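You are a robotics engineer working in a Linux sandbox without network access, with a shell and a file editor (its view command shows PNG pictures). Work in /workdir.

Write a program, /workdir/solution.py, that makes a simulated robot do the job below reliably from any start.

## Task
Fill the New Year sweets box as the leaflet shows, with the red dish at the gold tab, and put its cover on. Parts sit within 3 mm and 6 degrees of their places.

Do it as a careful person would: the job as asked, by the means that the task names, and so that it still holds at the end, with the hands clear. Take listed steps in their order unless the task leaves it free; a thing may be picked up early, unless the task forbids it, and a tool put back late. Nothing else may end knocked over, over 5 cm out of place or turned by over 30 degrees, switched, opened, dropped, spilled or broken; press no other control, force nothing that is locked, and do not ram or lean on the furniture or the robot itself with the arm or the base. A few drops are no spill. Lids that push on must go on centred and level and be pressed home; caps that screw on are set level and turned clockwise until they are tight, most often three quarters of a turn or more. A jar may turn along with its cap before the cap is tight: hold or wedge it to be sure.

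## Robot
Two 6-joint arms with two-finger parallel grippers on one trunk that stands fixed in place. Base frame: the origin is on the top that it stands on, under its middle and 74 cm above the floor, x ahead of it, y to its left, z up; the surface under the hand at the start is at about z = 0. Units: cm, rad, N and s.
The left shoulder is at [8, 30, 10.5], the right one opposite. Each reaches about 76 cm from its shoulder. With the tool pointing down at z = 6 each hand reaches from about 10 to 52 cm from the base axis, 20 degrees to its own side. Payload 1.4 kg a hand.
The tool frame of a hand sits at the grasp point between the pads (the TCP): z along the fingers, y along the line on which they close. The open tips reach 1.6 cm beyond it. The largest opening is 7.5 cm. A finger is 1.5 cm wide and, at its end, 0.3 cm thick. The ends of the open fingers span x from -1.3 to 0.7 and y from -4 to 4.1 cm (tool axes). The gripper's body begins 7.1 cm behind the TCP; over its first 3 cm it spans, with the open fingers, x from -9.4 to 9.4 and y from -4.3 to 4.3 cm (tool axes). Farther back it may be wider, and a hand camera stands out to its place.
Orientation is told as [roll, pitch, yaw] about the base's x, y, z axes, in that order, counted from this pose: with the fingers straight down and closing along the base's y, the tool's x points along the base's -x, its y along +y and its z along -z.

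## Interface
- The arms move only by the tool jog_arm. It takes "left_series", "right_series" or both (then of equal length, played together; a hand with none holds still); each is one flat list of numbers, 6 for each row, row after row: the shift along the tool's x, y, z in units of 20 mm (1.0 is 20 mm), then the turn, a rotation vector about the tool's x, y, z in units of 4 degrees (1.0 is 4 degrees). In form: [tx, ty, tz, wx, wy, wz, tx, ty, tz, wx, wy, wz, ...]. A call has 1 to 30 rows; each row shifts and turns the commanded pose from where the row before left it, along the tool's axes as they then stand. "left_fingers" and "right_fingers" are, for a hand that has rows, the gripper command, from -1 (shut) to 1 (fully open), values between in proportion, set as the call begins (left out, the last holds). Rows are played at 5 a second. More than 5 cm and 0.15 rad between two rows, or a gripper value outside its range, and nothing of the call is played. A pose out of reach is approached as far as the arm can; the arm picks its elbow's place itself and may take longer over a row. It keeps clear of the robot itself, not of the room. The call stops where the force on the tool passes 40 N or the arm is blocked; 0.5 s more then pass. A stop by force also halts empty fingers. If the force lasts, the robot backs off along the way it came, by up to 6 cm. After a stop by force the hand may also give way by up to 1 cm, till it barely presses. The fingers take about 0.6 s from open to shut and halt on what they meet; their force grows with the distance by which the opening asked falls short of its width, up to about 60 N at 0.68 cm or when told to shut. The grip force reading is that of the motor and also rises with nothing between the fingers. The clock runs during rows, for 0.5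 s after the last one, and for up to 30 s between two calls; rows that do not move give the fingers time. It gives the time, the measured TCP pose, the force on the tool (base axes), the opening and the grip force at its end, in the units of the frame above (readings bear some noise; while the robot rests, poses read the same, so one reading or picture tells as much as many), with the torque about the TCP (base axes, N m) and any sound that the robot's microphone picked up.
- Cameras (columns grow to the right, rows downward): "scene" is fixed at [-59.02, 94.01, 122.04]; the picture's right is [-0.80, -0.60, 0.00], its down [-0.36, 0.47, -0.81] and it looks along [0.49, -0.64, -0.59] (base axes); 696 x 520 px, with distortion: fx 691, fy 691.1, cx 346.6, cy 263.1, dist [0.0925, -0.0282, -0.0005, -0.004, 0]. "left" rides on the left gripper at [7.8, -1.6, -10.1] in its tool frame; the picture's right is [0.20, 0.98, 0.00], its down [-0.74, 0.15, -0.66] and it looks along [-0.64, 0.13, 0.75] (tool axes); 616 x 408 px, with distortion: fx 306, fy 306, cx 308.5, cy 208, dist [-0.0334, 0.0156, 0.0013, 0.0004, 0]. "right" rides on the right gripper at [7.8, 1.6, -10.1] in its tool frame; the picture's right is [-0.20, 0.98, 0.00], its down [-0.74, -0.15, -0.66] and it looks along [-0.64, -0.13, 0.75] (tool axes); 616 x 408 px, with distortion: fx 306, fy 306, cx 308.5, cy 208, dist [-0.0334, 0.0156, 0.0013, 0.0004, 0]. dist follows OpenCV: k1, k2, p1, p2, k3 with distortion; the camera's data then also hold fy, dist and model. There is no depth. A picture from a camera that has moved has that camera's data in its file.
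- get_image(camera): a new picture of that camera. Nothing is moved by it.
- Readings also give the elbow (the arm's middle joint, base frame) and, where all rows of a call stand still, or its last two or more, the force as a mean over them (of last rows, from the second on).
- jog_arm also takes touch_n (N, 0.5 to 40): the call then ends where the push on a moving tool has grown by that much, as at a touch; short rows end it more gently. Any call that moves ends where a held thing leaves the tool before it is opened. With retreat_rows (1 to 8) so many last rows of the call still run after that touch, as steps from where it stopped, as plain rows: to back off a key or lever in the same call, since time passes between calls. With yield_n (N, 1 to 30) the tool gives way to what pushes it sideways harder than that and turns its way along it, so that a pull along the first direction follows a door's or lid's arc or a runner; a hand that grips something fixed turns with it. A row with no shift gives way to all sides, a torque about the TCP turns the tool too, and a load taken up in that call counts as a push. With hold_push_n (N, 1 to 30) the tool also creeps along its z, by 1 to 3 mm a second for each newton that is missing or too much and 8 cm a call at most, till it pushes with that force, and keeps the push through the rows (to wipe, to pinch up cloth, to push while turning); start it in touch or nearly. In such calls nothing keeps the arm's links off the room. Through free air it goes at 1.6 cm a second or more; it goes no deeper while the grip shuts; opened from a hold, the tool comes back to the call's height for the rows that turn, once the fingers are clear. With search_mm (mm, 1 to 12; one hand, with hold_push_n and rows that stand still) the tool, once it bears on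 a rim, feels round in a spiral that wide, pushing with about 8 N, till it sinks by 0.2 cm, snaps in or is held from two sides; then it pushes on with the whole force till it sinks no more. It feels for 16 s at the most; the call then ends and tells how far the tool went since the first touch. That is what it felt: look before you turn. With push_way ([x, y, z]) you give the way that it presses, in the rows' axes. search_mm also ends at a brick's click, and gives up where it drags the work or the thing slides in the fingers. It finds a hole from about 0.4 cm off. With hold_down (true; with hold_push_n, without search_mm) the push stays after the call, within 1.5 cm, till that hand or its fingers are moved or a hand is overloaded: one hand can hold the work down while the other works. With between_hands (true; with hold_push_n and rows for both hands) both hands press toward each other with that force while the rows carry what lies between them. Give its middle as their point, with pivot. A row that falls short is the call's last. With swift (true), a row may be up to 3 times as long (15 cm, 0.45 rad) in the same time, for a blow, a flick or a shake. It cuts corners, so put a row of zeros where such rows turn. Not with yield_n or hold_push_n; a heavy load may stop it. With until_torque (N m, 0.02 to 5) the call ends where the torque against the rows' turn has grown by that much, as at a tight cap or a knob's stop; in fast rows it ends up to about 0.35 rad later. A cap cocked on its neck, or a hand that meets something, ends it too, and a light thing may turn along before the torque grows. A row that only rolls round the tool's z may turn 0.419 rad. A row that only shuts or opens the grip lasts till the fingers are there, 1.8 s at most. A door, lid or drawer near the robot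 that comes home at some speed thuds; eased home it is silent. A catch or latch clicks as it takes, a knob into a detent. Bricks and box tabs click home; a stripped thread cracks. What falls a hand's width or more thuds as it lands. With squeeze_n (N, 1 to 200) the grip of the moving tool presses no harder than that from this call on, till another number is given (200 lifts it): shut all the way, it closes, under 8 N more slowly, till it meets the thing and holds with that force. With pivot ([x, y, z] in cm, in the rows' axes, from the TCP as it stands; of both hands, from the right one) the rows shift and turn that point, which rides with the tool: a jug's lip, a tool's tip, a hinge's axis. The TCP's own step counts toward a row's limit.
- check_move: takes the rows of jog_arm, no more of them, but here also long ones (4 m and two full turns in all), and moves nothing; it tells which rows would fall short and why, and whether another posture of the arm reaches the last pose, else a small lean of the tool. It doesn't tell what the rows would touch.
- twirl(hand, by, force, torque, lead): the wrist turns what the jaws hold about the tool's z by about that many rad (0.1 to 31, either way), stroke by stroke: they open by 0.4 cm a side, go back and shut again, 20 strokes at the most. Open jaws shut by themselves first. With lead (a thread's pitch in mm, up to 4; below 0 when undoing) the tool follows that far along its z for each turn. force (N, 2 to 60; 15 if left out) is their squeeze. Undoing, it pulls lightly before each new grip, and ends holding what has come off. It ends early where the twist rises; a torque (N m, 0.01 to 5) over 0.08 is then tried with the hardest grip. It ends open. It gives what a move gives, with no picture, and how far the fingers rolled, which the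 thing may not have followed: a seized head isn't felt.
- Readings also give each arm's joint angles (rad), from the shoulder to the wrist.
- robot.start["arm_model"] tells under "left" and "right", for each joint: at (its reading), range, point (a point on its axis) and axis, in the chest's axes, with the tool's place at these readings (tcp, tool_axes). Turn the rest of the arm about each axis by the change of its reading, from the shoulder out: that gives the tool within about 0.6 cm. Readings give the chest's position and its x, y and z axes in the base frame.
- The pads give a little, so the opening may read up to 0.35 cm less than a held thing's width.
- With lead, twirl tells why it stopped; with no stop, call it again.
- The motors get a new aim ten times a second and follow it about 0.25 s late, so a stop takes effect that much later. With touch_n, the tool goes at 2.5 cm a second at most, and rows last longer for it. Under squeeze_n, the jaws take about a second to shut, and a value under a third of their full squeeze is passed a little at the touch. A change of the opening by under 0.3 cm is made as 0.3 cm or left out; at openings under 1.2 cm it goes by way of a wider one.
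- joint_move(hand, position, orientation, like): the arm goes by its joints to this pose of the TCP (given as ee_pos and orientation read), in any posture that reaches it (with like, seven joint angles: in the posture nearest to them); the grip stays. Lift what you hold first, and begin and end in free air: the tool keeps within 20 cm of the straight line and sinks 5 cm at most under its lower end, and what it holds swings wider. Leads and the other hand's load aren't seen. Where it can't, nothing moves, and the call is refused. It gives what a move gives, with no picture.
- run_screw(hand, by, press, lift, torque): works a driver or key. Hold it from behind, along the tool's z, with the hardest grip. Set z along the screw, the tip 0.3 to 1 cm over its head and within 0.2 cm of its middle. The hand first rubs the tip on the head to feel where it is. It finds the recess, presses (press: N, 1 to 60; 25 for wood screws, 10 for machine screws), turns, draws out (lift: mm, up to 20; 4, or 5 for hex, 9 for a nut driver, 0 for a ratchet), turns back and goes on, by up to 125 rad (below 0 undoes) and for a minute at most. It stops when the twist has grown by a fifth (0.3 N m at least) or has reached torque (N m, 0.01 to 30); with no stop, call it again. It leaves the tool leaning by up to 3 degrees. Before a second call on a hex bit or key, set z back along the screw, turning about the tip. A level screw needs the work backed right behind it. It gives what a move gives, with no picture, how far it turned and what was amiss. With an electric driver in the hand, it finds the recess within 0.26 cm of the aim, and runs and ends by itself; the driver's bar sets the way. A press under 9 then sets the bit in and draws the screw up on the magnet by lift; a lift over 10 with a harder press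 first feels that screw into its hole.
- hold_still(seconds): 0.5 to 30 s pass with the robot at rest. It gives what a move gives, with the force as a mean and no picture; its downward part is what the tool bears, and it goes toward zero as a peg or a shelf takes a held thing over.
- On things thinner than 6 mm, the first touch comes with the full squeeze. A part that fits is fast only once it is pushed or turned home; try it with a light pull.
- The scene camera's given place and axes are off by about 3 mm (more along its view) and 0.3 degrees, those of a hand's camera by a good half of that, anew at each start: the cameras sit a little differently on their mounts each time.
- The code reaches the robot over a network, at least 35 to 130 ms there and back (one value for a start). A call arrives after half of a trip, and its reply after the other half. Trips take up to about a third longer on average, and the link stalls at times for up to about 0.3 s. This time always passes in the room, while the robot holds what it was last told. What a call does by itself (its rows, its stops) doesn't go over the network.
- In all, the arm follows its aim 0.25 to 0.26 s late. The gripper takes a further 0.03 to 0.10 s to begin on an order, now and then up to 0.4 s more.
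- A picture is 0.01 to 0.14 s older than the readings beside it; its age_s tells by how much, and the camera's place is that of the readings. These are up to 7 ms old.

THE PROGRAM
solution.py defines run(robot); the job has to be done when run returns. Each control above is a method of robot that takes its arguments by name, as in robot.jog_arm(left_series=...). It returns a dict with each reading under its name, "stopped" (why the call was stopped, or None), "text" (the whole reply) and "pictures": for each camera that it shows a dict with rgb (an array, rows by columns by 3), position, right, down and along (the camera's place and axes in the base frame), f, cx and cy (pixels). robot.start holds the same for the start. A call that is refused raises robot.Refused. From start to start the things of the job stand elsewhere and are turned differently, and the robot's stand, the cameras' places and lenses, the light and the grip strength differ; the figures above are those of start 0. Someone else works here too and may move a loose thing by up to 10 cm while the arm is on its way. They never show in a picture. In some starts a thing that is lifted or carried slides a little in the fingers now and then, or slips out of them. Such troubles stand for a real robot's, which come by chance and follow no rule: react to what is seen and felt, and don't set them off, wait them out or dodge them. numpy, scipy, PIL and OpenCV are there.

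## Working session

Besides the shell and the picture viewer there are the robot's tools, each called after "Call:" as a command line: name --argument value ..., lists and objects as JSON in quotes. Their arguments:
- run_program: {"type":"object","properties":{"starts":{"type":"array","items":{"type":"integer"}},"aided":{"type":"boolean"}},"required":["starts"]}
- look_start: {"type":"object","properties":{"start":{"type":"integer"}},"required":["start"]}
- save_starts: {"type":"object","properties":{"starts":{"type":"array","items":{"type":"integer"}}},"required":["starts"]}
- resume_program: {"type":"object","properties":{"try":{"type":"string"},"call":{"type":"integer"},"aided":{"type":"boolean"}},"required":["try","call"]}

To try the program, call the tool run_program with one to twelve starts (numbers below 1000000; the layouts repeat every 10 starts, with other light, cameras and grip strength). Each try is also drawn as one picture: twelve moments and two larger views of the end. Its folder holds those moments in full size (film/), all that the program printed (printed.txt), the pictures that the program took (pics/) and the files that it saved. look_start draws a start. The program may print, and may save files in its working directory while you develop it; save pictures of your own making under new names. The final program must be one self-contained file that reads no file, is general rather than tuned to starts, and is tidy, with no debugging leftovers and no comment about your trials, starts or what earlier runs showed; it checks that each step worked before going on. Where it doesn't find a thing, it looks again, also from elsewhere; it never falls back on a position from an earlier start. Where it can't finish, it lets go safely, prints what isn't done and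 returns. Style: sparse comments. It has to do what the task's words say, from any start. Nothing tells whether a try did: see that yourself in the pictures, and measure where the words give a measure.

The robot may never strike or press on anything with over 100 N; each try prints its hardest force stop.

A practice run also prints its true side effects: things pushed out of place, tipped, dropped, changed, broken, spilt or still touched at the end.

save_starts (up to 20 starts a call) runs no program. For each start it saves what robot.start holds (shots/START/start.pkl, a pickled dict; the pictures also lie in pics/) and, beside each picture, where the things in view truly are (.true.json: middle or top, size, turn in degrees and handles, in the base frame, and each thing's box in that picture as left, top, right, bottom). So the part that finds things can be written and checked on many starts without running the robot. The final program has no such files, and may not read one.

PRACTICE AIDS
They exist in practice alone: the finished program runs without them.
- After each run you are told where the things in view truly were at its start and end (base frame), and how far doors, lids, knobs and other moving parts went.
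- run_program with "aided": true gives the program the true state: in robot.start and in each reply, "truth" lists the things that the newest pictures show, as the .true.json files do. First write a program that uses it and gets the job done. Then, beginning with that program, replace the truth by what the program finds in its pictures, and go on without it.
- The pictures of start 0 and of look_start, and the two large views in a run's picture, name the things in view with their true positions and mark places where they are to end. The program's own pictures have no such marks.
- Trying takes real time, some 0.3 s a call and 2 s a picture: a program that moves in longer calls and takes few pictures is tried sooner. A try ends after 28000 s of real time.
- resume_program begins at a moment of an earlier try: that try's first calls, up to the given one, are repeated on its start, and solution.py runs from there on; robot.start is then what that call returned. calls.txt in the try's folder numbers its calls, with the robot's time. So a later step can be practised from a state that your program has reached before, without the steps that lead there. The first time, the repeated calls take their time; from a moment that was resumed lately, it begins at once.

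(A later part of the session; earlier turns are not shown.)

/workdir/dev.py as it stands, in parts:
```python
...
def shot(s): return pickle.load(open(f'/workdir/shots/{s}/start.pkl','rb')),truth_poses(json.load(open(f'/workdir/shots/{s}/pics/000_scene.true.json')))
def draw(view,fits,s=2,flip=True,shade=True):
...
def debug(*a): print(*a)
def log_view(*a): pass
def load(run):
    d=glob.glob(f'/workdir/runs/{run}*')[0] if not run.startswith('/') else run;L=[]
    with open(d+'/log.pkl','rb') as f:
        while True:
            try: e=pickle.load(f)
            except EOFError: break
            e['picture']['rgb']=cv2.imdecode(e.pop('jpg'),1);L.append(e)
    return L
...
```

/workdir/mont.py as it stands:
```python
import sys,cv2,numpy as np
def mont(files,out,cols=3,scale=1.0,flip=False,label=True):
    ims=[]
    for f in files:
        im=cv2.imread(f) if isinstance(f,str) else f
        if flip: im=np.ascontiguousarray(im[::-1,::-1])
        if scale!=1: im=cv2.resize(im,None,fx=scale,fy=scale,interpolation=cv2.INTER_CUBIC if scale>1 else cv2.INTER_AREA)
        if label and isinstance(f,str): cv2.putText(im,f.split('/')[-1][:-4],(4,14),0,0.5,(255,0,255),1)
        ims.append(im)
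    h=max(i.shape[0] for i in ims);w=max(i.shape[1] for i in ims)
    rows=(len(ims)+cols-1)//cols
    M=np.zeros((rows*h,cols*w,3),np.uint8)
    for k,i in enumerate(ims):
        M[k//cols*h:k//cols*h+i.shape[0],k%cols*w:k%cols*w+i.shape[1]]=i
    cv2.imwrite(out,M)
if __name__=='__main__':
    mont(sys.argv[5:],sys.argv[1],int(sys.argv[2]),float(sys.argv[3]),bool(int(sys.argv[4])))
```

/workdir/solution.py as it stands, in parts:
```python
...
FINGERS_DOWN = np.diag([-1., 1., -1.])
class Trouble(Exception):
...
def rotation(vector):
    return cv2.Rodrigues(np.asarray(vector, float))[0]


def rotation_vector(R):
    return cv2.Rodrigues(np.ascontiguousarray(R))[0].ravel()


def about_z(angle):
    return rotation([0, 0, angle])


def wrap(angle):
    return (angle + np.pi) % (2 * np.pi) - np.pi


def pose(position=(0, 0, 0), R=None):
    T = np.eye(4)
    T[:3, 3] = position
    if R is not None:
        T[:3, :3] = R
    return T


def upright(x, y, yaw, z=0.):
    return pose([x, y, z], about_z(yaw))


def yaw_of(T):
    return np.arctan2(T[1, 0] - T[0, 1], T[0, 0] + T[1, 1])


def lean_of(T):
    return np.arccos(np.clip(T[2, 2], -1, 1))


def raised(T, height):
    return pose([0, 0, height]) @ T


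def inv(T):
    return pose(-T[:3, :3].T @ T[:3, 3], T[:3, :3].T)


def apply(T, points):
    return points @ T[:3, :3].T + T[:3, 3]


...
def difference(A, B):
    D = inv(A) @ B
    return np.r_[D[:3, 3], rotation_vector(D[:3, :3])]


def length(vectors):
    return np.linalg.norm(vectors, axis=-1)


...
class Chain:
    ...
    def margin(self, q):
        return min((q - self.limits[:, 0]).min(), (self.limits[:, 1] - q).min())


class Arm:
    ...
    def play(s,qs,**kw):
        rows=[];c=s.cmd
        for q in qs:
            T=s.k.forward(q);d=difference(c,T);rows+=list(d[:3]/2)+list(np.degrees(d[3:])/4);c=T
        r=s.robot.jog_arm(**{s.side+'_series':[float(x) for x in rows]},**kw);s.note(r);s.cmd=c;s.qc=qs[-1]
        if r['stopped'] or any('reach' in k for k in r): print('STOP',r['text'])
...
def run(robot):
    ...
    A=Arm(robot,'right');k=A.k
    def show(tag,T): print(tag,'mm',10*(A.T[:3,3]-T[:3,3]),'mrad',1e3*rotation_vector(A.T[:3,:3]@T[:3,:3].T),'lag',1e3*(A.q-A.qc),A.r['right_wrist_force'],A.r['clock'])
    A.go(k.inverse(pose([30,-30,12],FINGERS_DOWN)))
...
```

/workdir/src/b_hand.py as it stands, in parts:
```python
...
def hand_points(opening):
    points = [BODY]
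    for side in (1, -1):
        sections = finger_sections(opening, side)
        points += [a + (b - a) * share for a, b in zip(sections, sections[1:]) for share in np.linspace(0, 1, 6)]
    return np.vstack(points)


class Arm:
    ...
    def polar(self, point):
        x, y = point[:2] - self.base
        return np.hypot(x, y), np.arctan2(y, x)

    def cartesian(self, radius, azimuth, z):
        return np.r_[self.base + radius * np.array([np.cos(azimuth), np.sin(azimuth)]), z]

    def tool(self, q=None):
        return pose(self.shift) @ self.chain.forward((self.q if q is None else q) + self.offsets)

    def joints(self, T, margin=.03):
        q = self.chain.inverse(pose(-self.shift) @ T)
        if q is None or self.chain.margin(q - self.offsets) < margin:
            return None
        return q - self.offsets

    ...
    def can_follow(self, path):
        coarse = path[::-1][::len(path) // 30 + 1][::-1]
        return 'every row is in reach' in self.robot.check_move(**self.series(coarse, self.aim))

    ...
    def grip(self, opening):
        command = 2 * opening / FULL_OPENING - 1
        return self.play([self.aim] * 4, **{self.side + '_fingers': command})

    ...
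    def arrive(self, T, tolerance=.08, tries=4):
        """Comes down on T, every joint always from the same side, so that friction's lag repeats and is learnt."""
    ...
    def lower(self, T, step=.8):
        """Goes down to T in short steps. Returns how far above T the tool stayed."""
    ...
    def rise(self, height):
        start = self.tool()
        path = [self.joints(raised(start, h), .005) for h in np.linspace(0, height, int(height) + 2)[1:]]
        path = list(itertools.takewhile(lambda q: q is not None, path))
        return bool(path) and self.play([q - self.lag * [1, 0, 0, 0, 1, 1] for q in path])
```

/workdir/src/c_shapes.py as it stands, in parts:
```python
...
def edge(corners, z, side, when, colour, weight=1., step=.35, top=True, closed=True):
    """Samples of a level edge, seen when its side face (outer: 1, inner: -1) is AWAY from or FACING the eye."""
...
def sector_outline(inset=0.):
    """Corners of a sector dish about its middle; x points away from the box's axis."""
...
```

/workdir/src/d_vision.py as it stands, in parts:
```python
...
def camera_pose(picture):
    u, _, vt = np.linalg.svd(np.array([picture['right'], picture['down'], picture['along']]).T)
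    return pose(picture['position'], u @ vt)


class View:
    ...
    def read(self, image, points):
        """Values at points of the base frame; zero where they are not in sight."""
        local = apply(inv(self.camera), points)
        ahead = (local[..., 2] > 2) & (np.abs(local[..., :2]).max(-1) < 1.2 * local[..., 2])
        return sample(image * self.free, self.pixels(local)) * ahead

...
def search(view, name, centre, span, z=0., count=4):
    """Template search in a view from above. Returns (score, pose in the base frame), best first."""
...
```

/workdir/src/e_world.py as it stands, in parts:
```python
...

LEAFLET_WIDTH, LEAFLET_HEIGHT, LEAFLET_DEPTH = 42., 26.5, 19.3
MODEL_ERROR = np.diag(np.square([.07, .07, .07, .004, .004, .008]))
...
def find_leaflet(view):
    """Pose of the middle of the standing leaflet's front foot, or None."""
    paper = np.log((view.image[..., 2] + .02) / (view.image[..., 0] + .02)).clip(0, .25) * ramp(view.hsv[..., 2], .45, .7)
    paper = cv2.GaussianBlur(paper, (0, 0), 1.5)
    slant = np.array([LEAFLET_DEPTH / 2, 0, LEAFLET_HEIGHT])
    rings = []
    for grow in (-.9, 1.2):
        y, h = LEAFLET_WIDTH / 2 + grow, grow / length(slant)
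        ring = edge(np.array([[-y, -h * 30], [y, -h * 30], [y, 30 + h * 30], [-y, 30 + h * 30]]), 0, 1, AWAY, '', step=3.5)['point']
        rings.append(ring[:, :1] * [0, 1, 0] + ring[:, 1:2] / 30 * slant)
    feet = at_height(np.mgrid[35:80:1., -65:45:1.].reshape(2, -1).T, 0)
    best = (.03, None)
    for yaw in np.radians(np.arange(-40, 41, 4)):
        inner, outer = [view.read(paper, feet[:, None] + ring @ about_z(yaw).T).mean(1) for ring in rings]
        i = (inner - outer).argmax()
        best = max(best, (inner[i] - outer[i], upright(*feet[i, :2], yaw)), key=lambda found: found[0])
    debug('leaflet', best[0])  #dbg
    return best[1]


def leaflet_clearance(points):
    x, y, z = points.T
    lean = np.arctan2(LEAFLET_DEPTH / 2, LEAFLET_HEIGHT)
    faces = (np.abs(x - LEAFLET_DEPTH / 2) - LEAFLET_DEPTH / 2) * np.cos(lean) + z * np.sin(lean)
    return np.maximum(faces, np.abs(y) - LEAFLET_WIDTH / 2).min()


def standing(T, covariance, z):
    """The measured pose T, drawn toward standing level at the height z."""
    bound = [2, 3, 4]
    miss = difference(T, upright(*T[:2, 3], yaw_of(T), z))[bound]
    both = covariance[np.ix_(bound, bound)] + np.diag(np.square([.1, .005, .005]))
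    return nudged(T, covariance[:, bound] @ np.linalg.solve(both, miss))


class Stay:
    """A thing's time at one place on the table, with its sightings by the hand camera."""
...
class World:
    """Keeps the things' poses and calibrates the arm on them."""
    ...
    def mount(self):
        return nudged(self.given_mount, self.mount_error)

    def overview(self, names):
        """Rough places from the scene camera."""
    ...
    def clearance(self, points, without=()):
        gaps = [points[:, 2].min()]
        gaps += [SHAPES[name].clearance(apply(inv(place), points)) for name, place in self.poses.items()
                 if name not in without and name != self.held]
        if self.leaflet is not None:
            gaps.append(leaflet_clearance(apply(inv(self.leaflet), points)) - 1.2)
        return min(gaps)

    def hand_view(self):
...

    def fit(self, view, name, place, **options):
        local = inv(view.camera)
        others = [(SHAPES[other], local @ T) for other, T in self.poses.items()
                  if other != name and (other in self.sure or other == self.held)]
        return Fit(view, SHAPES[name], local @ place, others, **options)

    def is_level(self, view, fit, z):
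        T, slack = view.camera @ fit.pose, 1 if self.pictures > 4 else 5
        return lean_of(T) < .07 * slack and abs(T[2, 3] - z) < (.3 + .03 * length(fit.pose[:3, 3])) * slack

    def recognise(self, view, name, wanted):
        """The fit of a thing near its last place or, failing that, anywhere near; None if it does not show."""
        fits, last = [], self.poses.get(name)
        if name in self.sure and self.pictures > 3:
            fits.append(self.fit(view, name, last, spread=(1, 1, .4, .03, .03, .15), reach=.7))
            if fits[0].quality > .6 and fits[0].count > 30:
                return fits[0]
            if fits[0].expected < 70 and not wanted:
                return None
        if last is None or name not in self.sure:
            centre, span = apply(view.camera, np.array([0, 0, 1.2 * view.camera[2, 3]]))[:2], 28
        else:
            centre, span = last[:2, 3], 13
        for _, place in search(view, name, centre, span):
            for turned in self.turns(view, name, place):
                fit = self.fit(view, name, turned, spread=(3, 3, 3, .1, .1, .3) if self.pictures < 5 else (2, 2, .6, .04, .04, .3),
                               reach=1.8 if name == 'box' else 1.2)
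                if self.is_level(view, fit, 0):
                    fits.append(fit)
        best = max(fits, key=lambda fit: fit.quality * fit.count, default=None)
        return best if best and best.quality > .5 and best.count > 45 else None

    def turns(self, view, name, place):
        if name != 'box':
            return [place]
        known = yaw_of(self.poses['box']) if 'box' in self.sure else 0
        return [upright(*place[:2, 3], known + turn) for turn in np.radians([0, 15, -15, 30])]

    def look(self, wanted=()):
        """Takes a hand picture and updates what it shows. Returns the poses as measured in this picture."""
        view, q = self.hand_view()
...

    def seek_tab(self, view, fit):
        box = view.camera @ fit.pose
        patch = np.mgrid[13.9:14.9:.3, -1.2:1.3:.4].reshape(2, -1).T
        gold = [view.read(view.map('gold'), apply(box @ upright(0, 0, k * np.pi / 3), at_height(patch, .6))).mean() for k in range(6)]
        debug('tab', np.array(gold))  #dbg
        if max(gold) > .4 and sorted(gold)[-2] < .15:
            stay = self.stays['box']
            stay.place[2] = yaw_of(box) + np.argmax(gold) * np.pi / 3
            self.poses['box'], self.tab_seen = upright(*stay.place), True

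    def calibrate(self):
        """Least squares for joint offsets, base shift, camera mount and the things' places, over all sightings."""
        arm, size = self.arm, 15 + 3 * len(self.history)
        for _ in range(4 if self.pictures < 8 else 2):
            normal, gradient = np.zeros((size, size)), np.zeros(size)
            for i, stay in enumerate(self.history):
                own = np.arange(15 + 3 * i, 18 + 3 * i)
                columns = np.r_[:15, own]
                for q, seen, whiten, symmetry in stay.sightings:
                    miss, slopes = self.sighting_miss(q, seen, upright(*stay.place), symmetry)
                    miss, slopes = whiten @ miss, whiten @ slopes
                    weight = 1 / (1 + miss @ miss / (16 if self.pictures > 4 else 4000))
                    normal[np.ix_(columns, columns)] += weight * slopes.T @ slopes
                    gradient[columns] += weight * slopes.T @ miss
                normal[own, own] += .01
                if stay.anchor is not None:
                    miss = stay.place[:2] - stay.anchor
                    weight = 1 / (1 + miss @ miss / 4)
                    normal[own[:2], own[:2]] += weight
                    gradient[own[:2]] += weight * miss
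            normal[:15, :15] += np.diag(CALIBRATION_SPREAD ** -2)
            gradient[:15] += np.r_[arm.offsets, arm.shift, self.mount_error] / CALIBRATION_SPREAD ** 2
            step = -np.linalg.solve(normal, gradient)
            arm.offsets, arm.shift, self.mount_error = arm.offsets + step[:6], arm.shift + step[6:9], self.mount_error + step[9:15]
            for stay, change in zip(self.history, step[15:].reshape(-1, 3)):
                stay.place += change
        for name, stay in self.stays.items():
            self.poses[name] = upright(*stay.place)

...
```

View /tmp/a.png

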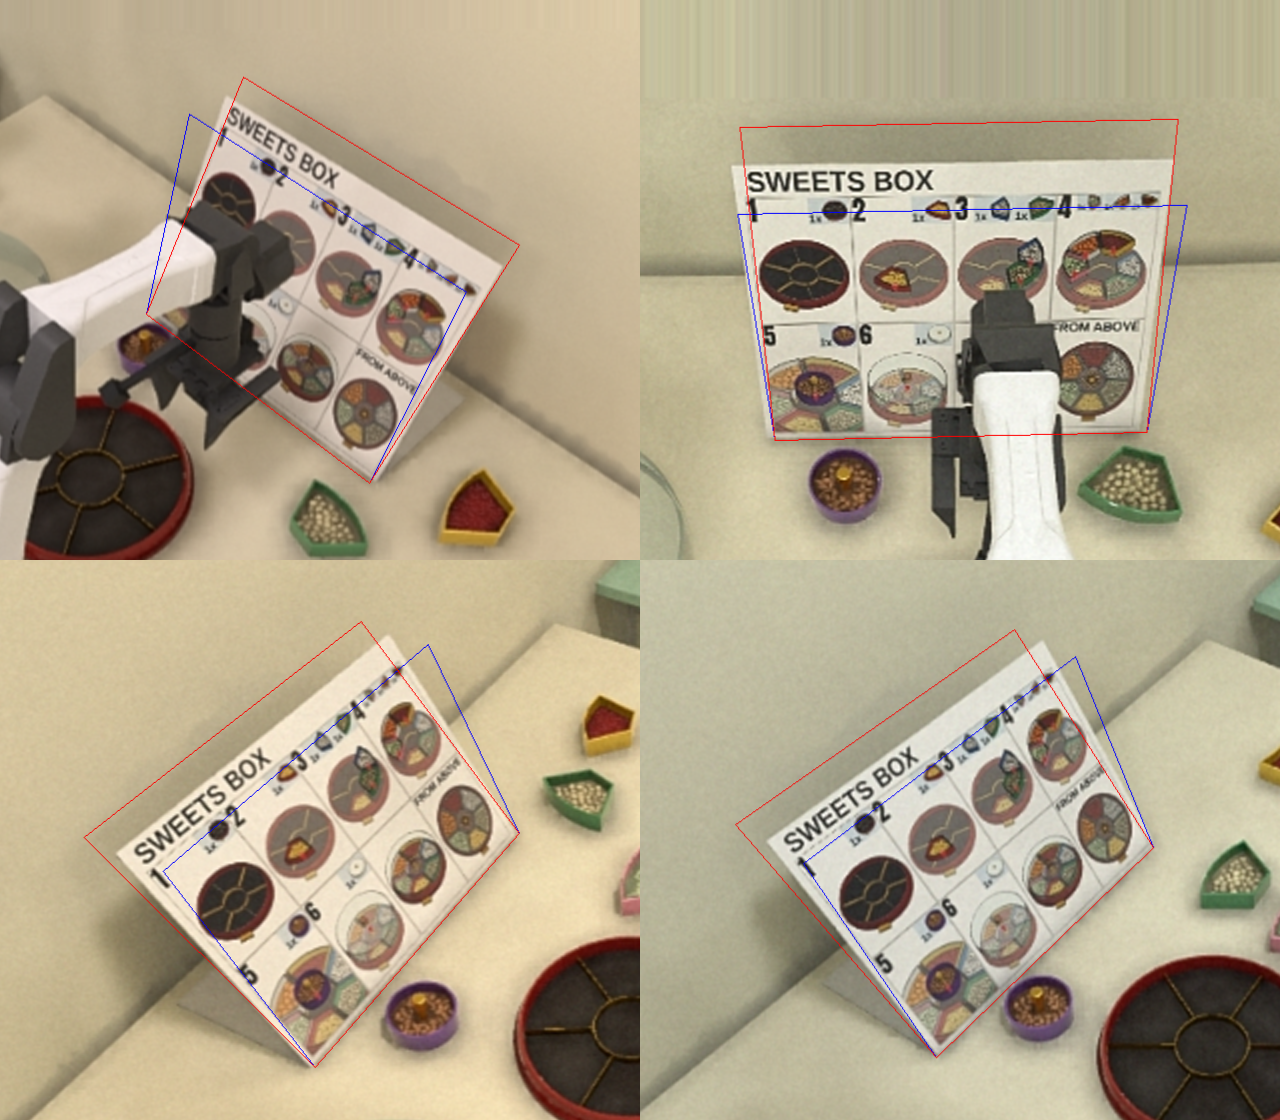

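```bash
cd /workdir && python3 - <<'E'
s=open('src/e_world.py').read()
s=s.replace("LEAFLET_WIDTH, LEAFLET_HEIGHT, LEAFLET_DEPTH = 42., 26.5, 19.3","LEAFLET_WIDTH, LEAFLET_HEIGHT = 42., 30.\nLEAFLET_UP = np.array([np.sin(.49), 0, np.cos(.49)])")
a=s.index("    slant = np.array");b=s.index("    feet = ")
s=s[:a]+'''    rings = []
    for grow in (-.9, 1.2):
        y, low, high = LEAFLET_WIDTH / 2 + grow, -grow, LEAFLET_HEIGHT + grow
        ring = edge(np.array([[-y, low], [y, low], [y, high], [-y, high]]), 0, 1, AWAY, '', step=3.5)['point']
        rings.append(ring[:, :1] * [0, 1, 0] + ring[:, 1:2] * LEAFLET_UP)
'''+s[b:]
a=s.index("    x, y, z = points.T");b=s.index("def standing")
s=s[:a]+'''    ahead = points @ np.cross(LEAFLET_UP, [0, 1, 0])
    return np.maximum(ahead, np.abs(points[:, 1]) - LEAFLET_WIDTH / 2).min()


'''+s[b:]
a=s.index("    def fit(self");b=s.index("    def seek_tab")
s=s[:a]+'''    def fit(self, view, name, place, **options):
        local, poses = inv(view.camera), dict(self.poses)
        if name == 'box':
            poses.update({other: place @ seat for other, seat in self.in_box.items()})
        others = [(SHAPES[other], local @ T) for other, T in poses.items() if other != name and other in self.sure]
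        return Fit(view, SHAPES[name], local @ place, others, **options)

    def is_level(self, view, fit):
        T, slack = view.camera @ fit.pose, 1 if self.pictures > 4 else 5
        return lean_of(T) < .07 * slack and abs(T[2, 3]) < (.3 + .03 * length(fit.pose[:3, 3])) * slack

    def follow(self, view, name):
        """The fit of a thing that is held or lies in the box, near where it should be."""
        fits = []
        for reach, spread in ((.4, (.3, .3, .3, .04, .04, .04)), (1.2, (1, 1, 1, .2, .2, .2))):
            fits.append(self.fit(view, name, self.poses[name], spread=spread, reach=reach))
            if fits[0].quality > .65:
                break
        debug('  follow', name, [(round(f.quality, 2), round(f.count)) for f in fits])  #dbg
        best = max(fits, key=lambda fit: fit.quality * fit.count)
        return best if best.quality > .4 and best.count > 20 else None

    def recognise(self, view, name, wanted):
        """The fit of a thing on the table, near its last place or else farther off; None if it does not show."""
        fits, last = [], self.poses.get(name)
        if name in self.sure and self.pictures > 3:
            fits.append(self.fit(view, name, last, spread=(1, 1, .4, .03, .03, .15), reach=.7))
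            if fits[0].quality > .6 and fits[0].count > 30:
                return fits[0]
            if fits[0].expected < 70 and not wanted:
                return None
        elif name != 'box' and self.pictures < 4:
            return None
        if name in self.sure:
            centre, span = last[:2, 3], 13
        else:
            centre, span = apply(view.camera, np.array([0, 0, 1.2 * view.camera[2, 3]]))[:2], 28
        spread = (3, 3, 3, .1, .1, .3) if self.pictures < 5 else (2, 2, .6, .04, .04, .3)
        for _, place in search(view, name, centre, span):
            guesses = [place]
            if name == 'box':
                yaw = yaw_of(last) if name in self.sure else 0
                guesses = [upright(*place[:2, 3], yaw + turn) for turn in (0, .35, -.35)]
            fits += [self.fit(view, name, guess, spread=spread, reach=1.8 if name == 'box' else 1.2) for guess in guesses]
        best = max((fit for fit in fits if self.is_level(view, fit)), key=lambda fit: fit.quality * fit.count, default=None)
        return best if best and best.quality > .5 and best.count > 45 else None

    def look(self, *wanted):
        """Takes a hand picture and updates what it shows. Returns the poses as measured in this picture."""
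        view, q = self.hand_view()
        self.pictures += 1
        fits, followed = {}, {}
        if self.held:
            self.poses[self.held] = self.arm.tool(q) @ self.in_hand
            followed[self.held] = self.follow(view, self.held)
            if followed[self.held]:
                self.poses[self.held] = view.camera @ followed[self.held].pose
        for name in SHAPES:
            fit = name != self.held and name not in self.in_box and self.recognise(view, name, name in wanted)
            if fit:
                fits[name] = fit
                self.record(view, q, name, fit)
        self.calibrate()
        view.camera = self.arm.tool(q) @ self.mount
        if 'box' in fits:
            self.seek_tab(view, fits['box'])
        seen = {name: standing(view.camera @ fit.pose, fit.covariance) for name, fit in fits.items()}
        self.poses.update({name: seen.get('box', self.poses['box']) @ seat for name, seat in self.in_box.items()})
        followed.update({name: self.follow(view, name) for name in wanted if name in self.in_box})
        seen.update({name: view.camera @ fit.pose for name, fit in followed.items() if fit})
        if self.held in seen:
            self.in_hand = inv(self.arm.tool(q)) @ seen[self.held]
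        log_view(view, q, {**fits, **{n: f for n, f in followed.items() if f}}, self)  #dbg
        return seen

    def record(self, view, q, name, fit):
        place, stay = standing(view.camera @ fit.pose, fit.covariance), self.stays.get(name)
        distance = length(fit.pose[:3, 3])
        moved = length(place[:2, 3] - stay.place[:2]) if stay else np.inf
        if stay and not stay.sightings:
            stay = Stay(place, stay.anchor if moved < 7 else None)
        elif moved > (.045 * distance if self.pictures > 4 else 8):
            debug('  new stay', name, moved)  #dbg
            stay = Stay(place)
        if not stay.sightings:
            self.history.append(stay)
        self.stays[name], self.poses[name] = stay, place
        self.sure.add(name)
        covariance = fit.covariance + MODEL_ERROR * (distance / 20) ** 2
        stay.sightings.append((q, fit.pose, np.linalg.inv(np.linalg.cholesky(covariance)), SYMMETRY[name]))

'''+s[b:]
s=s.replace('''def standing(T, covariance, z):
    """The measured pose T, drawn toward standing level at the height z."""''','''def standing(T, covariance):
    """The measured pose T, drawn toward standing level on the table."""''').replace("yaw_of(T), z))[bound]","yaw_of(T)))[bound]")
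a=s.index("        debug('tab'");b=s.index("    def calibrate")
s=s[:a]+'''        if max(gold) > .4 and sorted(gold)[-2] < .15:
            turn = upright(0, 0, np.argmax(gold) * np.pi / 3)
            if not self.tab_seen or np.argmax(gold): debug('tab', np.array(gold))  #dbg
            if np.argmax(gold):
                both = np.kron(np.eye(2), turn[:3, :3])
                fit.pose, fit.covariance = fit.pose @ turn, both.T @ fit.covariance @ both
                self.stays['box'].place[2] += yaw_of(turn)
                self.poses['box'] = self.poses['box'] @ turn
            self.tab_seen = True

'''+s[b:]
open('src/e_world.py','w').write(s)
E
cat > src/f_job.py <<'E'
# ---------------------------------------------------------------- the job

OPENINGS = {**dict.fromkeys(SECTORS, 2.), 'purple': 3.4, 'cover': 5.}
SIGHT_LINE = np.array([-np.sin(.42), -.06, np.cos(.42)])


def seat_of(name):
    """Where a part belongs, in the box's frame."""
    if name in SECTORS:
        return upright(0, 0, SECTORS.index(name) * np.pi / 3) @ pose([DISH_CENTRE, 0, FLOOR])
    return pose([0, 0, FLANGE if name == 'cover' else FLOOR])


def carry_height(name):
    return 7.2 if name == 'cover' else 5.3


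def hand_axes(yaw, tilt):
    return about_z(yaw) @ rotation([0, -tilt, 0]) @ FINGERS_DOWN


def grasps_of(name):
    """Tool poses in the thing's frame, each with a penalty."""
    tilts = np.radians([0, 10, 20, 28, 36, 43, 50])
    if name in SECTORS:
        wall = sector_outline(DISH_WALL / 2)
        walls = [(wall[-1], wall[0], (.5, .35, .65), 0), (wall[0], wall[1], (.55, .35, .7), 1), (wall[-2], wall[-1], (.45, .3, .65), 1)]
        walls += [(wall[i], wall[i + 1], (.5,), 1.5) for i in range(2, 6)]
        bites = [(np.r_[a + (b - a) * share, 2.6], np.arctan2(*(b - a)[::-1]) + flip, penalty + .1 * i)
                 for a, b, shares, penalty in walls for i, share in enumerate(shares) for flip in (0, np.pi)]
    else:
        bites = [([0, 0, 7.5 if name == 'cover' else 4.2], 0, 0)]
    return [(pose(bite, hand_axes(yaw, tilt)) @ pose(-BITE), penalty + 2 * tilt) for bite, yaw, penalty in bites for tilt in tilts]


def turns_of(name):
    return [upright(0, 0, yaw) for yaw in ([0] if name in SECTORS else np.radians(np.arange(0, 360, 10)))]


class Job:
    def __init__(self, robot):
        self.robot = robot
        self.arm = Arm(robot, 'right')
        self.world = World(robot, self.arm)

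    # ---- moving about

    def room(self, T, points, without=()):
        """Clearance of points that ride on the tool, from the things and from the arm's own foot."""
        points = apply(T, points)
        own = min(length(points[:, :2] - self.arm.base).min() - 5.8, self.arm.polar(T[:3, 3])[0] - 14)
        return min(own, self.world.clearance(points, without))

    def is_clear(self, path):
        points = hand_points(self.arm.opening)
        if self.world.held:
            points = np.vstack([points, apply(self.world.in_hand, SHAPES[self.world.held].hull)])
        needed = min(.6, self.room(self.arm.tool(), points) - .1)
        return all(self.room(self.arm.tool(q), points) > needed for q in path)

    def perch(self, q):
        """A raised, drawn-in posture with the azimuth and the roll of q."""
        high = self.arm.reach(pose(self.arm.cartesian(30, 0, 18), hand_axes(0, .3)))
        return np.r_[q[0], high[1:5], q[5]]

    def free_routes(self, goal):
        start = self.arm.q
        for stops in ([], [self.perch((start + goal) / 2)], [self.perch(start), self.perch(goal)]):
            stops = [start, *stops, goal]
            yield [q for a, b in zip(stops, stops[1:]) for q in np.linspace(a, b, int(np.abs(b - a).max() / .05) + 2)[1:]]

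    def level_routes(self, T, goal):
        """Paths on which the held thing stays level."""
        arm, start = self.arm, self.arm.tool()
        turn = (goal - arm.q) @ [1, 0, 0, 0, 0, -1]
        turn += wrap(yaw_of(T @ inv(start)) - turn)
        rest = rotation_vector((about_z(turn) @ start[:3, :3]).T @ T[:3, :3])
        a, b = [np.r_[arm.polar(end[:3, 3]), end[2, 3]] for end in (start, T)]
        count = int(max(length(T[:3, 3] - start[:3, 3]) / 1.5, abs(turn) / .08, length(rest) / .05)) + 1
        for inward, upward in ((0, 0), (0, 2), (6, 0), (-6, 0), (6, 3), (-6, 3), (12, 0)):
            path = []
            for t in np.linspace(0, 1, count + 1)[1:]:
                place = a + (b - a) * t + np.array([-inward, 0, upward]) * min(1, 4 * t, 4 - 4 * t)
                path.append(arm.joints(pose(arm.cartesian(*place), about_z(turn * t) @ start[:3, :3] @ rotation(rest * t)), .005))
            if all(q is not None for q in path):
                yield path

    def travel(self, T):
        goal = self.arm.joints(T, .005)
        if goal is None:
            return False
        for path in self.level_routes(T, goal) if self.world.held else self.free_routes(goal):
            if self.is_clear(path) and self.arm.can_follow(path):
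                return self.arm.play(self.thinned(path), pace=2.2 if self.world.held else 4.)
        debug('NO ROUTE', T[:3, 3])  #dbg
        return False

    @staticmethod
    def thinned(path):
        return path[::-1][::2][::-1]

    def park_left_arm(self):
        left = Arm(self.robot, 'left')
        radius, azimuth = left.polar(left.reading[:3, 3])
        stops = [(radius, azimuth, 14.), (30., (azimuth + 1.4) / 2, 15.), (24., 1.4, 15.)]
        left.play([left.reach(pose(left.cartesian(*stop), hand_axes(stop[1], .15))) for stop in stops], pace=4.)

    # ---- looking

    def view_from(self, target, roll, distance=25., least_tilt=0.):
        """Moves so that the hand camera sees the target clear of the fingers."""
        azimuth = self.arm.polar(target)[1]
        for tilt in np.arange(least_tilt, 1., .15):
            R = about_z(azimuth) @ rotation([0, -tilt, 0]) @ hand_axes(roll, 0)
            for far in (distance, distance + 5, distance + 10):
                T = pose(np.r_[target[:2], 2.] - R @ (far * SIGHT_LINE + self.world.mount[:3, 3]), R)
                points = hand_points(self.arm.opening)
                if (self.arm.joints(T, .06) is not None and apply(T, points)[:, 2].min() > 8.5
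                        and self.room(T, points) > 1.5 and self.travel(T)):
                    return True
        return False

    def find(self, name):
        """Looks at a thing where it is thought to be, then by the scene camera, then all over the table."""
        world = self.world
        for attempt in range(2):
            if name in world.poses:
                for roll in (0, .9, -.9):
                    if self.view_from(world.poses[name][:3, 3], roll) and name in world.look(name):
                        return
            world.sure.discard(name)
            world.poses.pop(name, None)
            world.stays.pop(name, None)
            if attempt == 0:
                world.overview([name])
        for radius, azimuth in itertools.product((28, 52), np.radians([-95, -60, -25, 10, 45])):
            if self.view_from(self.arm.cartesian(radius, azimuth, 0), 0, 28.) and name in world.look(name):
                return
        raise Trouble(f'the {name} part is not to be found')

    def survey(self):
        world = self.world
        self.park_left_arm()
        self.arm.grip(OPENINGS['red'])
        world.overview(SHAPES)
        self.find('box')
        for roll, distance, tilt, aside in ((1.3, 25, 0, 0), (-1.3, 25, 0, 0), (0, 30, .4, 0), (-.6, 24, 0, -8), (1.9, 25, 0, 0), (-1.9, 25, 0, 0)):
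            if world.pictures < 5 or not world.tab_seen:
                if self.view_from(world.poses['box'][:3, 3] + [aside, 0, 0], roll, distance, tilt):
                    world.look('box')
        if not world.tab_seen:
            raise Trouble('the gold tab is not to be found')
        for name in sorted(STEPS, key=lambda name: name not in world.poses):
            if name not in world.sure:
                self.find(name)

    # ---- planning

    def effort(self, name, place, grasp, height):
        """How awkward it is to hold the thing at this place and at the given height; inf if it cannot be done."""
        T = place @ grasp
        ends = [self.arm.joints(T, .05), self.arm.joints(raised(T, height + .9 - place[2, 3]), .03)]
        if any(q is None for q in ends):
            return np.inf
        points = hand_points(OPENINGS[name] + .3)
        room = self.room(T, points, [name])
        if room < .25 or SHAPES[name].clearance(apply(grasp, points), with_knob=False) < .15:
            return np.inf
        stretch = max(0, .55 - ends[1][2]) + abs(ends[0][4] - np.pi / 2) / 2
        return .1 / min(self.arm.chain.margin(q) for q in ends) + .4 / room + 3 * stretch

    def best_turn(self, name, place, grasp):
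        efforts = [(self.effort(name, place @ turn, grasp, carry_height(name)), turn) for turn in turns_of(name)]
        return min(efforts, key=lambda pair: pair[0])

    def options(self, name, place, grasps):
        rated = [(penalty, *self.best_turn(name, place, grasp), grasp) for grasp, penalty in grasps]
        return sorted([(penalty + effort, turn, grasp) for penalty, effort, turn, grasp in rated if effort < np.inf], key=lambda o: o[0])

    def plan(self, name):
        """The grasp, and the place on the table for a regrasp if none leads straight into the box."""
        world, grasps = self.world, grasps_of(name)
        here, seat = world.poses[name], world.poses['box'] @ seat_of(name)
        picks = self.options(name, here, grasps)
        direct = [(effort + self.best_turn(name, seat, grasp)[0], turn @ grasp) for effort, turn, grasp in picks]
        effort, grasp = min(direct, key=lambda o: o[0], default=(np.inf, None))
        debug('plan', name, len(picks), 'direct', effort)  #dbg
        if effort < (4.5 if name in SECTORS else np.inf):
            return grasp, None
        finals = [(final, effort) for effort, _, final in self.options(name, seat, grasps)[:4]]
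        staged = []
        for spot in itertools.islice(self.free_spots(name), 150):
            second = min((penalty + self.best_turn(name, spot, final)[0] for final, penalty in finals), default=np.inf)
            if second < np.inf:
                way = .05 * length(spot[:2, 3] - here[:2, 3])
                staged += [(way + second + first + self.best_turn(name, spot, hold)[0], turn @ hold, spot) for first, turn, hold in picks[:8]]
        total, hold, spot = min(staged, key=lambda o: o[0], default=(np.inf, None, None))
        debug('  staged', total)  #dbg
        if total < np.inf:
            return hold, spot
        if effort < np.inf:
            return grasp, None
        raise Trouble(f'no way to take the {name} part')

    def free_spots(self, name):
        """Free places on the table, within the spread of the things, nearest first."""
        world = self.world
        known = np.array([self.arm.base, *[stay.place[:2] for stay in world.history]], np.float32)
        table, here = cv2.convexHull(known), world.poses[name][:3, 3]
        spots = [self.arm.cartesian(radius, azimuth, 0) for radius in range(23, 42, 3) for azimuth in np.arange(-2, 1.2, 3 / radius)]
        for spot in sorted(spots, key=lambda spot: length(spot - here)):
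            if cv2.pointPolygonTest(table, (spot[0], spot[1]), True) > -2:
                for yaw in np.radians(np.arange(0, 360, 30)) if name in SECTORS else [0]:
                    place = upright(*spot[:2], yaw)
                    if world.clearance(apply(raised(place, 2.), SHAPES[name].hull), [name]) > 1.8:
                        yield place

    # ---- handling

    def pick(self, name, grasp):
        arm, world = self.arm, self.world
        planned = world.poses[name]
        arm.grip(OPENINGS[name])
        if not self.travel(raised(planned @ grasp, 4.5)):
            return False
        seen = world.look(name)
        if name not in seen:
            self.find(name)
            return False
        place = seen[name] @ upright(0, 0, 0 if name in SECTORS else wrap(yaw_of(planned) - yaw_of(seen[name])))
        change = difference(planned, place)
        debug('pick', name, change, 'grasp', grasp[:3, 3], np.degrees(np.arccos(-grasp[2, 2])))  #dbg
        if length(change[:3]) > 1.2 or length(change[3:]) > .15:
            return False
        T = place @ grasp
        if not arm.arrive(raised(T, 2.2), .15, 2) or arm.lower(T, 1.2) > .35:
            arm.rise(4.5)
            return False
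        world.in_hand = inv(arm.tool()) @ place
        arm.grip(0)
        debug('gripped', arm.opening, arm.reply['right_finger_force'], arm.reply['right_wrist_force'], (arm.tool()[:3, 3] - T[:3, 3]) * 10)  #dbg
        world.held = name
        world.stays.pop(name, None)
        world.in_box.pop(name, None)
        arm.rise(carry_height(name) + .4 - place[2, 3])
        before = world.in_hand  #dbg
        if name not in world.look():
            raise Trouble(f'the {name} part is not in the hand')
        debug('in hand', difference(before, world.in_hand)[:3] * 10, np.degrees(difference(before, world.in_hand)[3:]), arm.opening)  #dbg
        return True

    def tool_for(self, name, place):
        """The tool pose that brings the held thing to the place; round things keep their present turn."""
        world = self.world
        if name not in SECTORS:
            place = place @ upright(0, 0, wrap(yaw_of(self.arm.tool() @ world.in_hand) - yaw_of(place)))
        return place @ inv(world.in_hand)

    def carry(self, name, place):
        grasp = inv(self.world.in_hand)
        T = place @ self.best_turn(name, place, grasp)[1] @ grasp
        if not self.travel(raised(T, carry_height(name) + .3 - place[2, 3])):
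            raise Trouble(f'no way to carry the {name} part')

    def release(self, name, place):
        arm, world = self.arm, self.world
        arm.grip(OPENINGS[name])
        world.held, world.poses[name] = None, place
        arm.rise(5.)

    def set_down(self, name, spot):
        self.carry(name, spot)
        self.world.look()
        T = self.tool_for(name, spot)
        self.arm.arrive(raised(T, 1.5), .3, 1)
        self.arm.lower(raised(T, -.1))
        self.release(name, self.arm.tool() @ self.world.in_hand)
        self.world.look(name)

    def insert(self, name):
        arm, world, seat = self.arm, self.world, seat_of(name)
        self.carry(name, world.poses['box'] @ seat)
        seen = world.look('box')
        for level in (4.7, 3.5 if name == 'cover' else 2.65):
            for attempt in range(4):
                if 'box' not in seen or name not in seen:
                    raise Trouble('lost sight')
                T = self.tool_for(name, seen['box'] @ seat)
                goal = raised(T, level - seat[2, 3])
                if attempt == 0 and level < 4:
                    arm.lower(goal, 1.2)
                else:
                    arm.arrive(goal)
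                seen = world.look('box')
                if 'box' in seen and name in seen:
                    miss = difference(seen['box'] @ seat, seen[name])
                    debug('insert', level, attempt, miss[:3] * 10, np.degrees(miss[3:]))  #dbg
                    if length(miss[:2]) < (.15 if level > 4 else .1):
                        break
        T = self.tool_for(name, seen['box'] @ seat)
        debug('left', arm.lower(raised(T, -.12)))  #dbg
        seen = world.look('box')
        if 'box' in seen and name in seen: debug('bottom', difference(seen['box'] @ seat, seen[name]))  #dbg
        self.release(name, arm.tool() @ world.in_hand)
        world.in_box[name] = inv(seen.get('box', world.poses['box'])) @ world.poses[name]
        world.stays.pop('box', None)
        seen = world.look('box', name)
        if 'box' in seen and name in seen:
            world.in_box[name] = inv(seen['box']) @ seen[name]
            debug('seated', name, difference(seat, world.in_box[name])[:3] * 10, np.degrees(difference(seat, world.in_box[name])[3:]))  #dbg

    def transfer(self, name):
        for _ in range(6):
            grasp, spot = self.plan(name)
            if self.pick(name, grasp):
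                if spot is None:
                    return self.insert(name)
                self.set_down(name, spot)
        raise Trouble(f'the {name} part would not go in')


def run(robot):
    job = Job(robot)
    job.survey()
    debug('cal', np.degrees(job.arm.offsets), job.arm.shift, job.world.mount_error[:3], np.degrees(job.world.mount_error[3:]))  #dbg
    for n, T in job.world.poses.items(): debug(n, T[:2, 3], np.degrees(yaw_of(T)))  #dbg
    for name in STEPS[:NSTEPS]:
        job.transfer(name)
E
cat > build.sh <<'E'
#!/bin/bash
# build.sh [final] [extra python lines]
cd /workdir
if [ "$1" = final ]; then cat src/[a-y]_*.py | grep -v '#dbg' > solution.py
else cat src/[a-z]_*.py > solution.py; echo "NSTEPS=8" >> solution.py; echo "$1" >> solution.py; fi
python3 -m py_compile solution.py
E
chmod +x build.sh; ./build.sh "NSTEPS=0"; python3 t1.py; cat > t1.py <<'E'
from dev import *
for s in range(20):
    st,TP=shot(s);p=st['pictures']['scene'];v=View(p,camera_pose(p));t=time.time()
    L=find_leaflet(v);b=search(v,'box',(30,-28),(34,58))[0][1]
    print(s,L[:2,3],np.degrees(yaw_of(L)).round(),'boxerr',b[:2,3]-TP['box'][:2,3],round(time.time()-t,1))
E
python3 t1.py | paste - -
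```

```text
leaflet 0.08379107	0 [ 56. -27.] 0.0 boxerr [-0.6   2.05] 0.9
leaflet 0.07067209	1 [ 56. -25.] 0.0 boxerr [-0.6   1.83] 0.7
leaflet 0.086415626	2 [ 57. -25.] 0.0 boxerr [-0.6  1.8] 0.7
leaflet 0.06758826	3 [ 57. -27.] 0.0 boxerr [-0.7  -1.63] 0.7
leaflet 0.08604626	4 [ 56. -29.] 0.0 boxerr [-1.13  0.3 ] 0.7
leaflet 0.075866796	5 [ 56. -28.] 0.0 boxerr [-0.7   0.44] 0.7
leaflet 0.085065305	6 [ 56. -22.] 0.0 boxerr [-0.9   1.61] 0.7
leaflet 0.08382359	7 [ 58. -23.] 0.0 boxerr [0.2  1.22] 0.7
leaflet 0.07437056	8 [ 56. -25.] 0.0 boxerr [-0.28  0.5 ] 0.8
leaflet 0.08394705	9 [ 56. -19.] 0.0 boxerr [-1.2   1.78] 0.7
leaflet 0.13305165	10 [ 57. -29.] 0.0 boxerr [-0.6   0.65] 0.7
leaflet 0.09300593	11 [ 56. -25.] 0.0 boxerr [-1.3   2.53] 0.7
leaflet 0.083596	12 [ 56. -25.] 0.0 boxerr [-0.6  0.4] 0.8
leaflet 0.06478966	13 [ 56. -26.] 0.0 boxerr [-0.7   1.87] 0.8
leaflet 0.080694765	14 [ 57. -29.] 0.0 boxerr [0.27 1.  ] 0.8
leaflet 0.09093227	15 [ 57. -28.] 0.0 boxerr [-0.7   1.14] 0.8
leaflet 0.074963406	16 [ 56. -24.] 0.0 boxerr [-1.6  -2.59] 0.7
leaflet 0.07678693	17 [ 56. -23.] 0.0 boxerr [-1.9   2.62] 0.7
leaflet 0.06794135	18 [ 56. -26.] 0.0 boxerr [-0.98 -0.2 ] 0.8
leaflet 0.08636769	19 [ 57. -20.] 0.0 boxerr [-0.5   1.08] 0.8
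```

```bash
cd /workdir && cat > t2.py <<'E'
from dev import *
st,TP=shot(0)
L=[e for r in('004','005') for e in pickle.load(open(f'runs/{r}_start0/log.pkl','rb')) if e['kind']=='pic' and e['side']=='right']
class R: start=st
R.get_image=staticmethod(lambda camera:{'pictures':{camera:st['pictures']['scene'] if camera=='scene' else R.pic}})
A=Arm(R,'right');W=World(R,A);W.overview(SHAPES)
OUT=[]
def log_view(v,q,fits,w=None): OUT.append((v,q,fits))
import dev;dev.log_view=log_view
for i,e in enumerate(L):
    if i in range(9,28): continue
    R.pic=e['pic'];A.opening=e['opening'];t=time.time()
    seen=W.look('box' if i<9 else 'pink')
    print(i,round(time.time()-t,1),' '.join(f'{n}:{f.quality:.2f}/{f.count:.0f}' for n,f in OUT[-1][2].items()),np.degrees(A.offsets),A.shift,W.mount_error[:3])
for n,T in W.poses.items(): print(n,T[:2,3]-TP[n][:2,3],np.degrees(wrap(yaw_of(T)-yaw_of(TP[n]))).round(1))
for v,q,f in OUT: v.camera=A.tool(q)@W.mount
pickle.dump([(v.picture,v.camera,v.free,{n:x.pose for n,x in f.items()}) for v,q,f in OUT]+[W.poses],open('/tmp/views.pkl','wb'))
ims=[draw(v,f.values()) for v,q,f in OUT]
mont([ims[i] for i in(0,3,10,20,21,22,23,24,26)],'/tmp/a.png',3,.55)
E
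python3 t2.py
```

```text
leaflet 0.08379107
0 0.1 box:0.93/282 [ 0.99  1.89  0.83  1.3  -0.54 -0.08] [0.5  1.28 0.48] [0. 0. 0.]
tab [0.   0.   0.   0.79 0.   0.  ]
1 0.1 box:0.94/151 [ 0.82  0.    0.83  3.23 -0.32 -3.91] [ 1.35  1.51 -0.19] [0. 0. 0.]
2 0.2 box:0.80/220 [ 0.93  0.53  0.25  3.37 -0.48 -2.3 ] [ 0.95  1.47 -0.29] [0.02 0.13 0.12]
3 0.9 pink:0.56/90 box:0.84/214 [ 1.19 -0.18  0.65  3.83 -0.28 -2.44] [ 1.22  1.68 -0.36] [-0.04  0.14  0.12]
4 0.7 box:0.81/226 [ 0.88 -0.36  1.35  3.31 -0.42 -3.01] [ 1.24  1.7  -0.12] [-0.02  0.18  0.16]
5 0.7 box:0.76/226 [ 1.05 -0.56  0.74  4.11 -0.43 -2.8 ] [ 1.35  1.69 -0.46] [-0.05  0.2   0.18]
6 0.7 box:0.93/224 [ 0.87 -0.23  0.09  4.45 -0.4  -3.19] [ 1.19  1.71 -0.63] [-0.05  0.2   0.18]
7 0.7 box:0.95/183 [ 0.87  0.1  -0.32  4.57 -0.4  -3.14] [ 1.08  1.67 -0.69] [-0.05  0.2   0.18]
8 0.8 green:0.62/87 pink:0.69/57 purple:0.58/81 box:0.87/257 [-0.32  0.04 -0.42  4.75 -0.4  -3.14] [ 1.3   2.1  -0.83] [-0.05  0.24  0.13]
  new stay red inf
28 0.7 red:0.86/55 green:0.72/69 pink:0.80/92 [-0.09 -0.18 -0.51  4.97 -0.48 -3.09] [ 1.42  1.89 -0.95] [-0.05  0.24  0.13]
29 0.5 green:0.66/70 pink:0.83/111 box:0.72/49 [-0.12 -0.18 -0.46  4.93 -0.58 -3.08] [ 1.42  1.81 -0.9 ] [-0.01  0.19  0.13]
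  new stay blue inf
30 0.4 green:0.74/36 blue:0.62/88 pink:0.63/84 [-0.02 -0.24 -0.42  4.98 -0.56 -3.14] [ 1.49  1.8  -0.9 ] [-0.02  0.15  0.1 ]
31 0.4 green:0.67/87 blue:0.97/69 pink:0.87/121 box:0.81/127 [ 0.07 -0.24 -0.18  4.73 -0.6  -3.04] [ 1.49  1.73 -0.78] [-0.02  0.14  0.09]
32 0.4 red:0.63/88 green:0.65/88 pink:0.65/73 box:0.92/34 [ 0.32 -0.31 -0.18  4.78 -0.61 -2.98] [ 1.51  1.6  -0.74] [-0.01  0.09  0.13]
33 0.4 red:0.78/95 [ 0.36 -0.29 -0.14  4.73 -0.61 -2.96] [ 1.51  1.58 -0.72] [-0.01  0.09  0.13]
34 0.5 red:0.81/114 [ 0.2  -0.24 -0.11  4.67 -0.63 -2.98] [ 1.5   1.64 -0.69] [0.01 0.08 0.14]
35 0.4 red:0.78/79 [ 0.17 -0.25 -0.14  4.72 -0.64 -3.01] [ 1.52  1.66 -0.69] [0.   0.08 0.14]
36 0.4 red:0.95/64 white:0.94/105 [ 0.25 -0.22 -0.19  4.73 -0.64 -2.99] [ 1.52  1.61 -0.71] [-0.    0.09  0.14]
37 0.3 blue:0.89/103 pink:0.78/52 [ 0.27 -0.17 -0.23  4.73 -0.63 -2.94] [ 1.5   1.62 -0.72] [-0.01  0.1   0.12]
38 0.2 purple:0.70/86 [ 0.22 -0.15 -0.24  4.73 -0.64 -2.96] [ 1.44  1.58 -0.72] [-0.01  0.1   0.12]
39 0.3  [ 0.22 -0.15 -0.25  4.73 -0.64 -2.96] [ 1.44  1.58 -0.72] [-0.01  0.11  0.12]
40 0.2 purple:0.71/101 [ 0.21 -0.14 -0.28  4.77 -0.63 -2.96] [ 1.45  1.59 -0.73] [-0.01  0.1   0.12]
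41 0.3 purple:0.72/44 cover:0.56/71 [ 0.27 -0.13 -0.28  4.76 -0.64 -2.96] [ 1.43  1.42 -0.72] [-0.01  0.1   0.12]
42 0.2  [ 0.27 -0.13 -0.28  4.76 -0.64 -2.96] [ 1.43  1.42 -0.72] [-0.01  0.1   0.12]
43 0.3  [ 0.27 -0.13 -0.28  4.76 -0.64 -2.96] [ 1.43  1.42 -0.72] [-0.01  0.1   0.12]
44 0.2 cover:0.68/95 [ 0.22 -0.06 -0.29  4.74 -0.64 -2.96] [ 1.44  1.47 -0.7 ] [-0.01  0.1   0.12]
45 0.2 purple:0.73/79 box:0.93/154 [ 0.21 -0.07 -0.35  4.79 -0.64 -2.94] [ 1.44  1.47 -0.72] [-0.    0.1   0.13]
46 0.2 purple:0.69/92 box:0.92/153 [ 0.19 -0.08 -0.4   4.83 -0.65 -2.92] [ 1.43  1.47 -0.74] [0.01 0.09 0.13]
47 0.2 purple:0.72/102 box:0.94/155 [ 0.19 -0.08 -0.44  4.87 -0.65 -2.91] [ 1.43  1.48 -0.76] [0.01 0.08 0.14]
48 0.2 purple:0.72/104 box:0.94/154 cover:0.63/33 [ 0.15 -0.07 -0.47  4.88 -0.65 -2.87] [ 1.43  1.49 -0.77] [0.02 0.08 0.13]
49 0.2 purple:0.73/105 box:0.93/156 cover:0.65/33 [ 0.13 -0.07 -0.5   4.89 -0.64 -2.85] [ 1.43  1.5  -0.78] [0.02 0.08 0.14]
green [-0.23  1.52] 0.1
yellow [-0.5  1.9] -6.0
white [-0.4  1.2] -0.1
pink [-0.39  1.46] 0.6
purple [-0.42  1.85] 98.6
box [-0.42  1.61] -0.1
cover [-0.65  2.04] -87.9
red [-0.3   1.35] 0.5
blue [-0.41  1.41] 0.1
```

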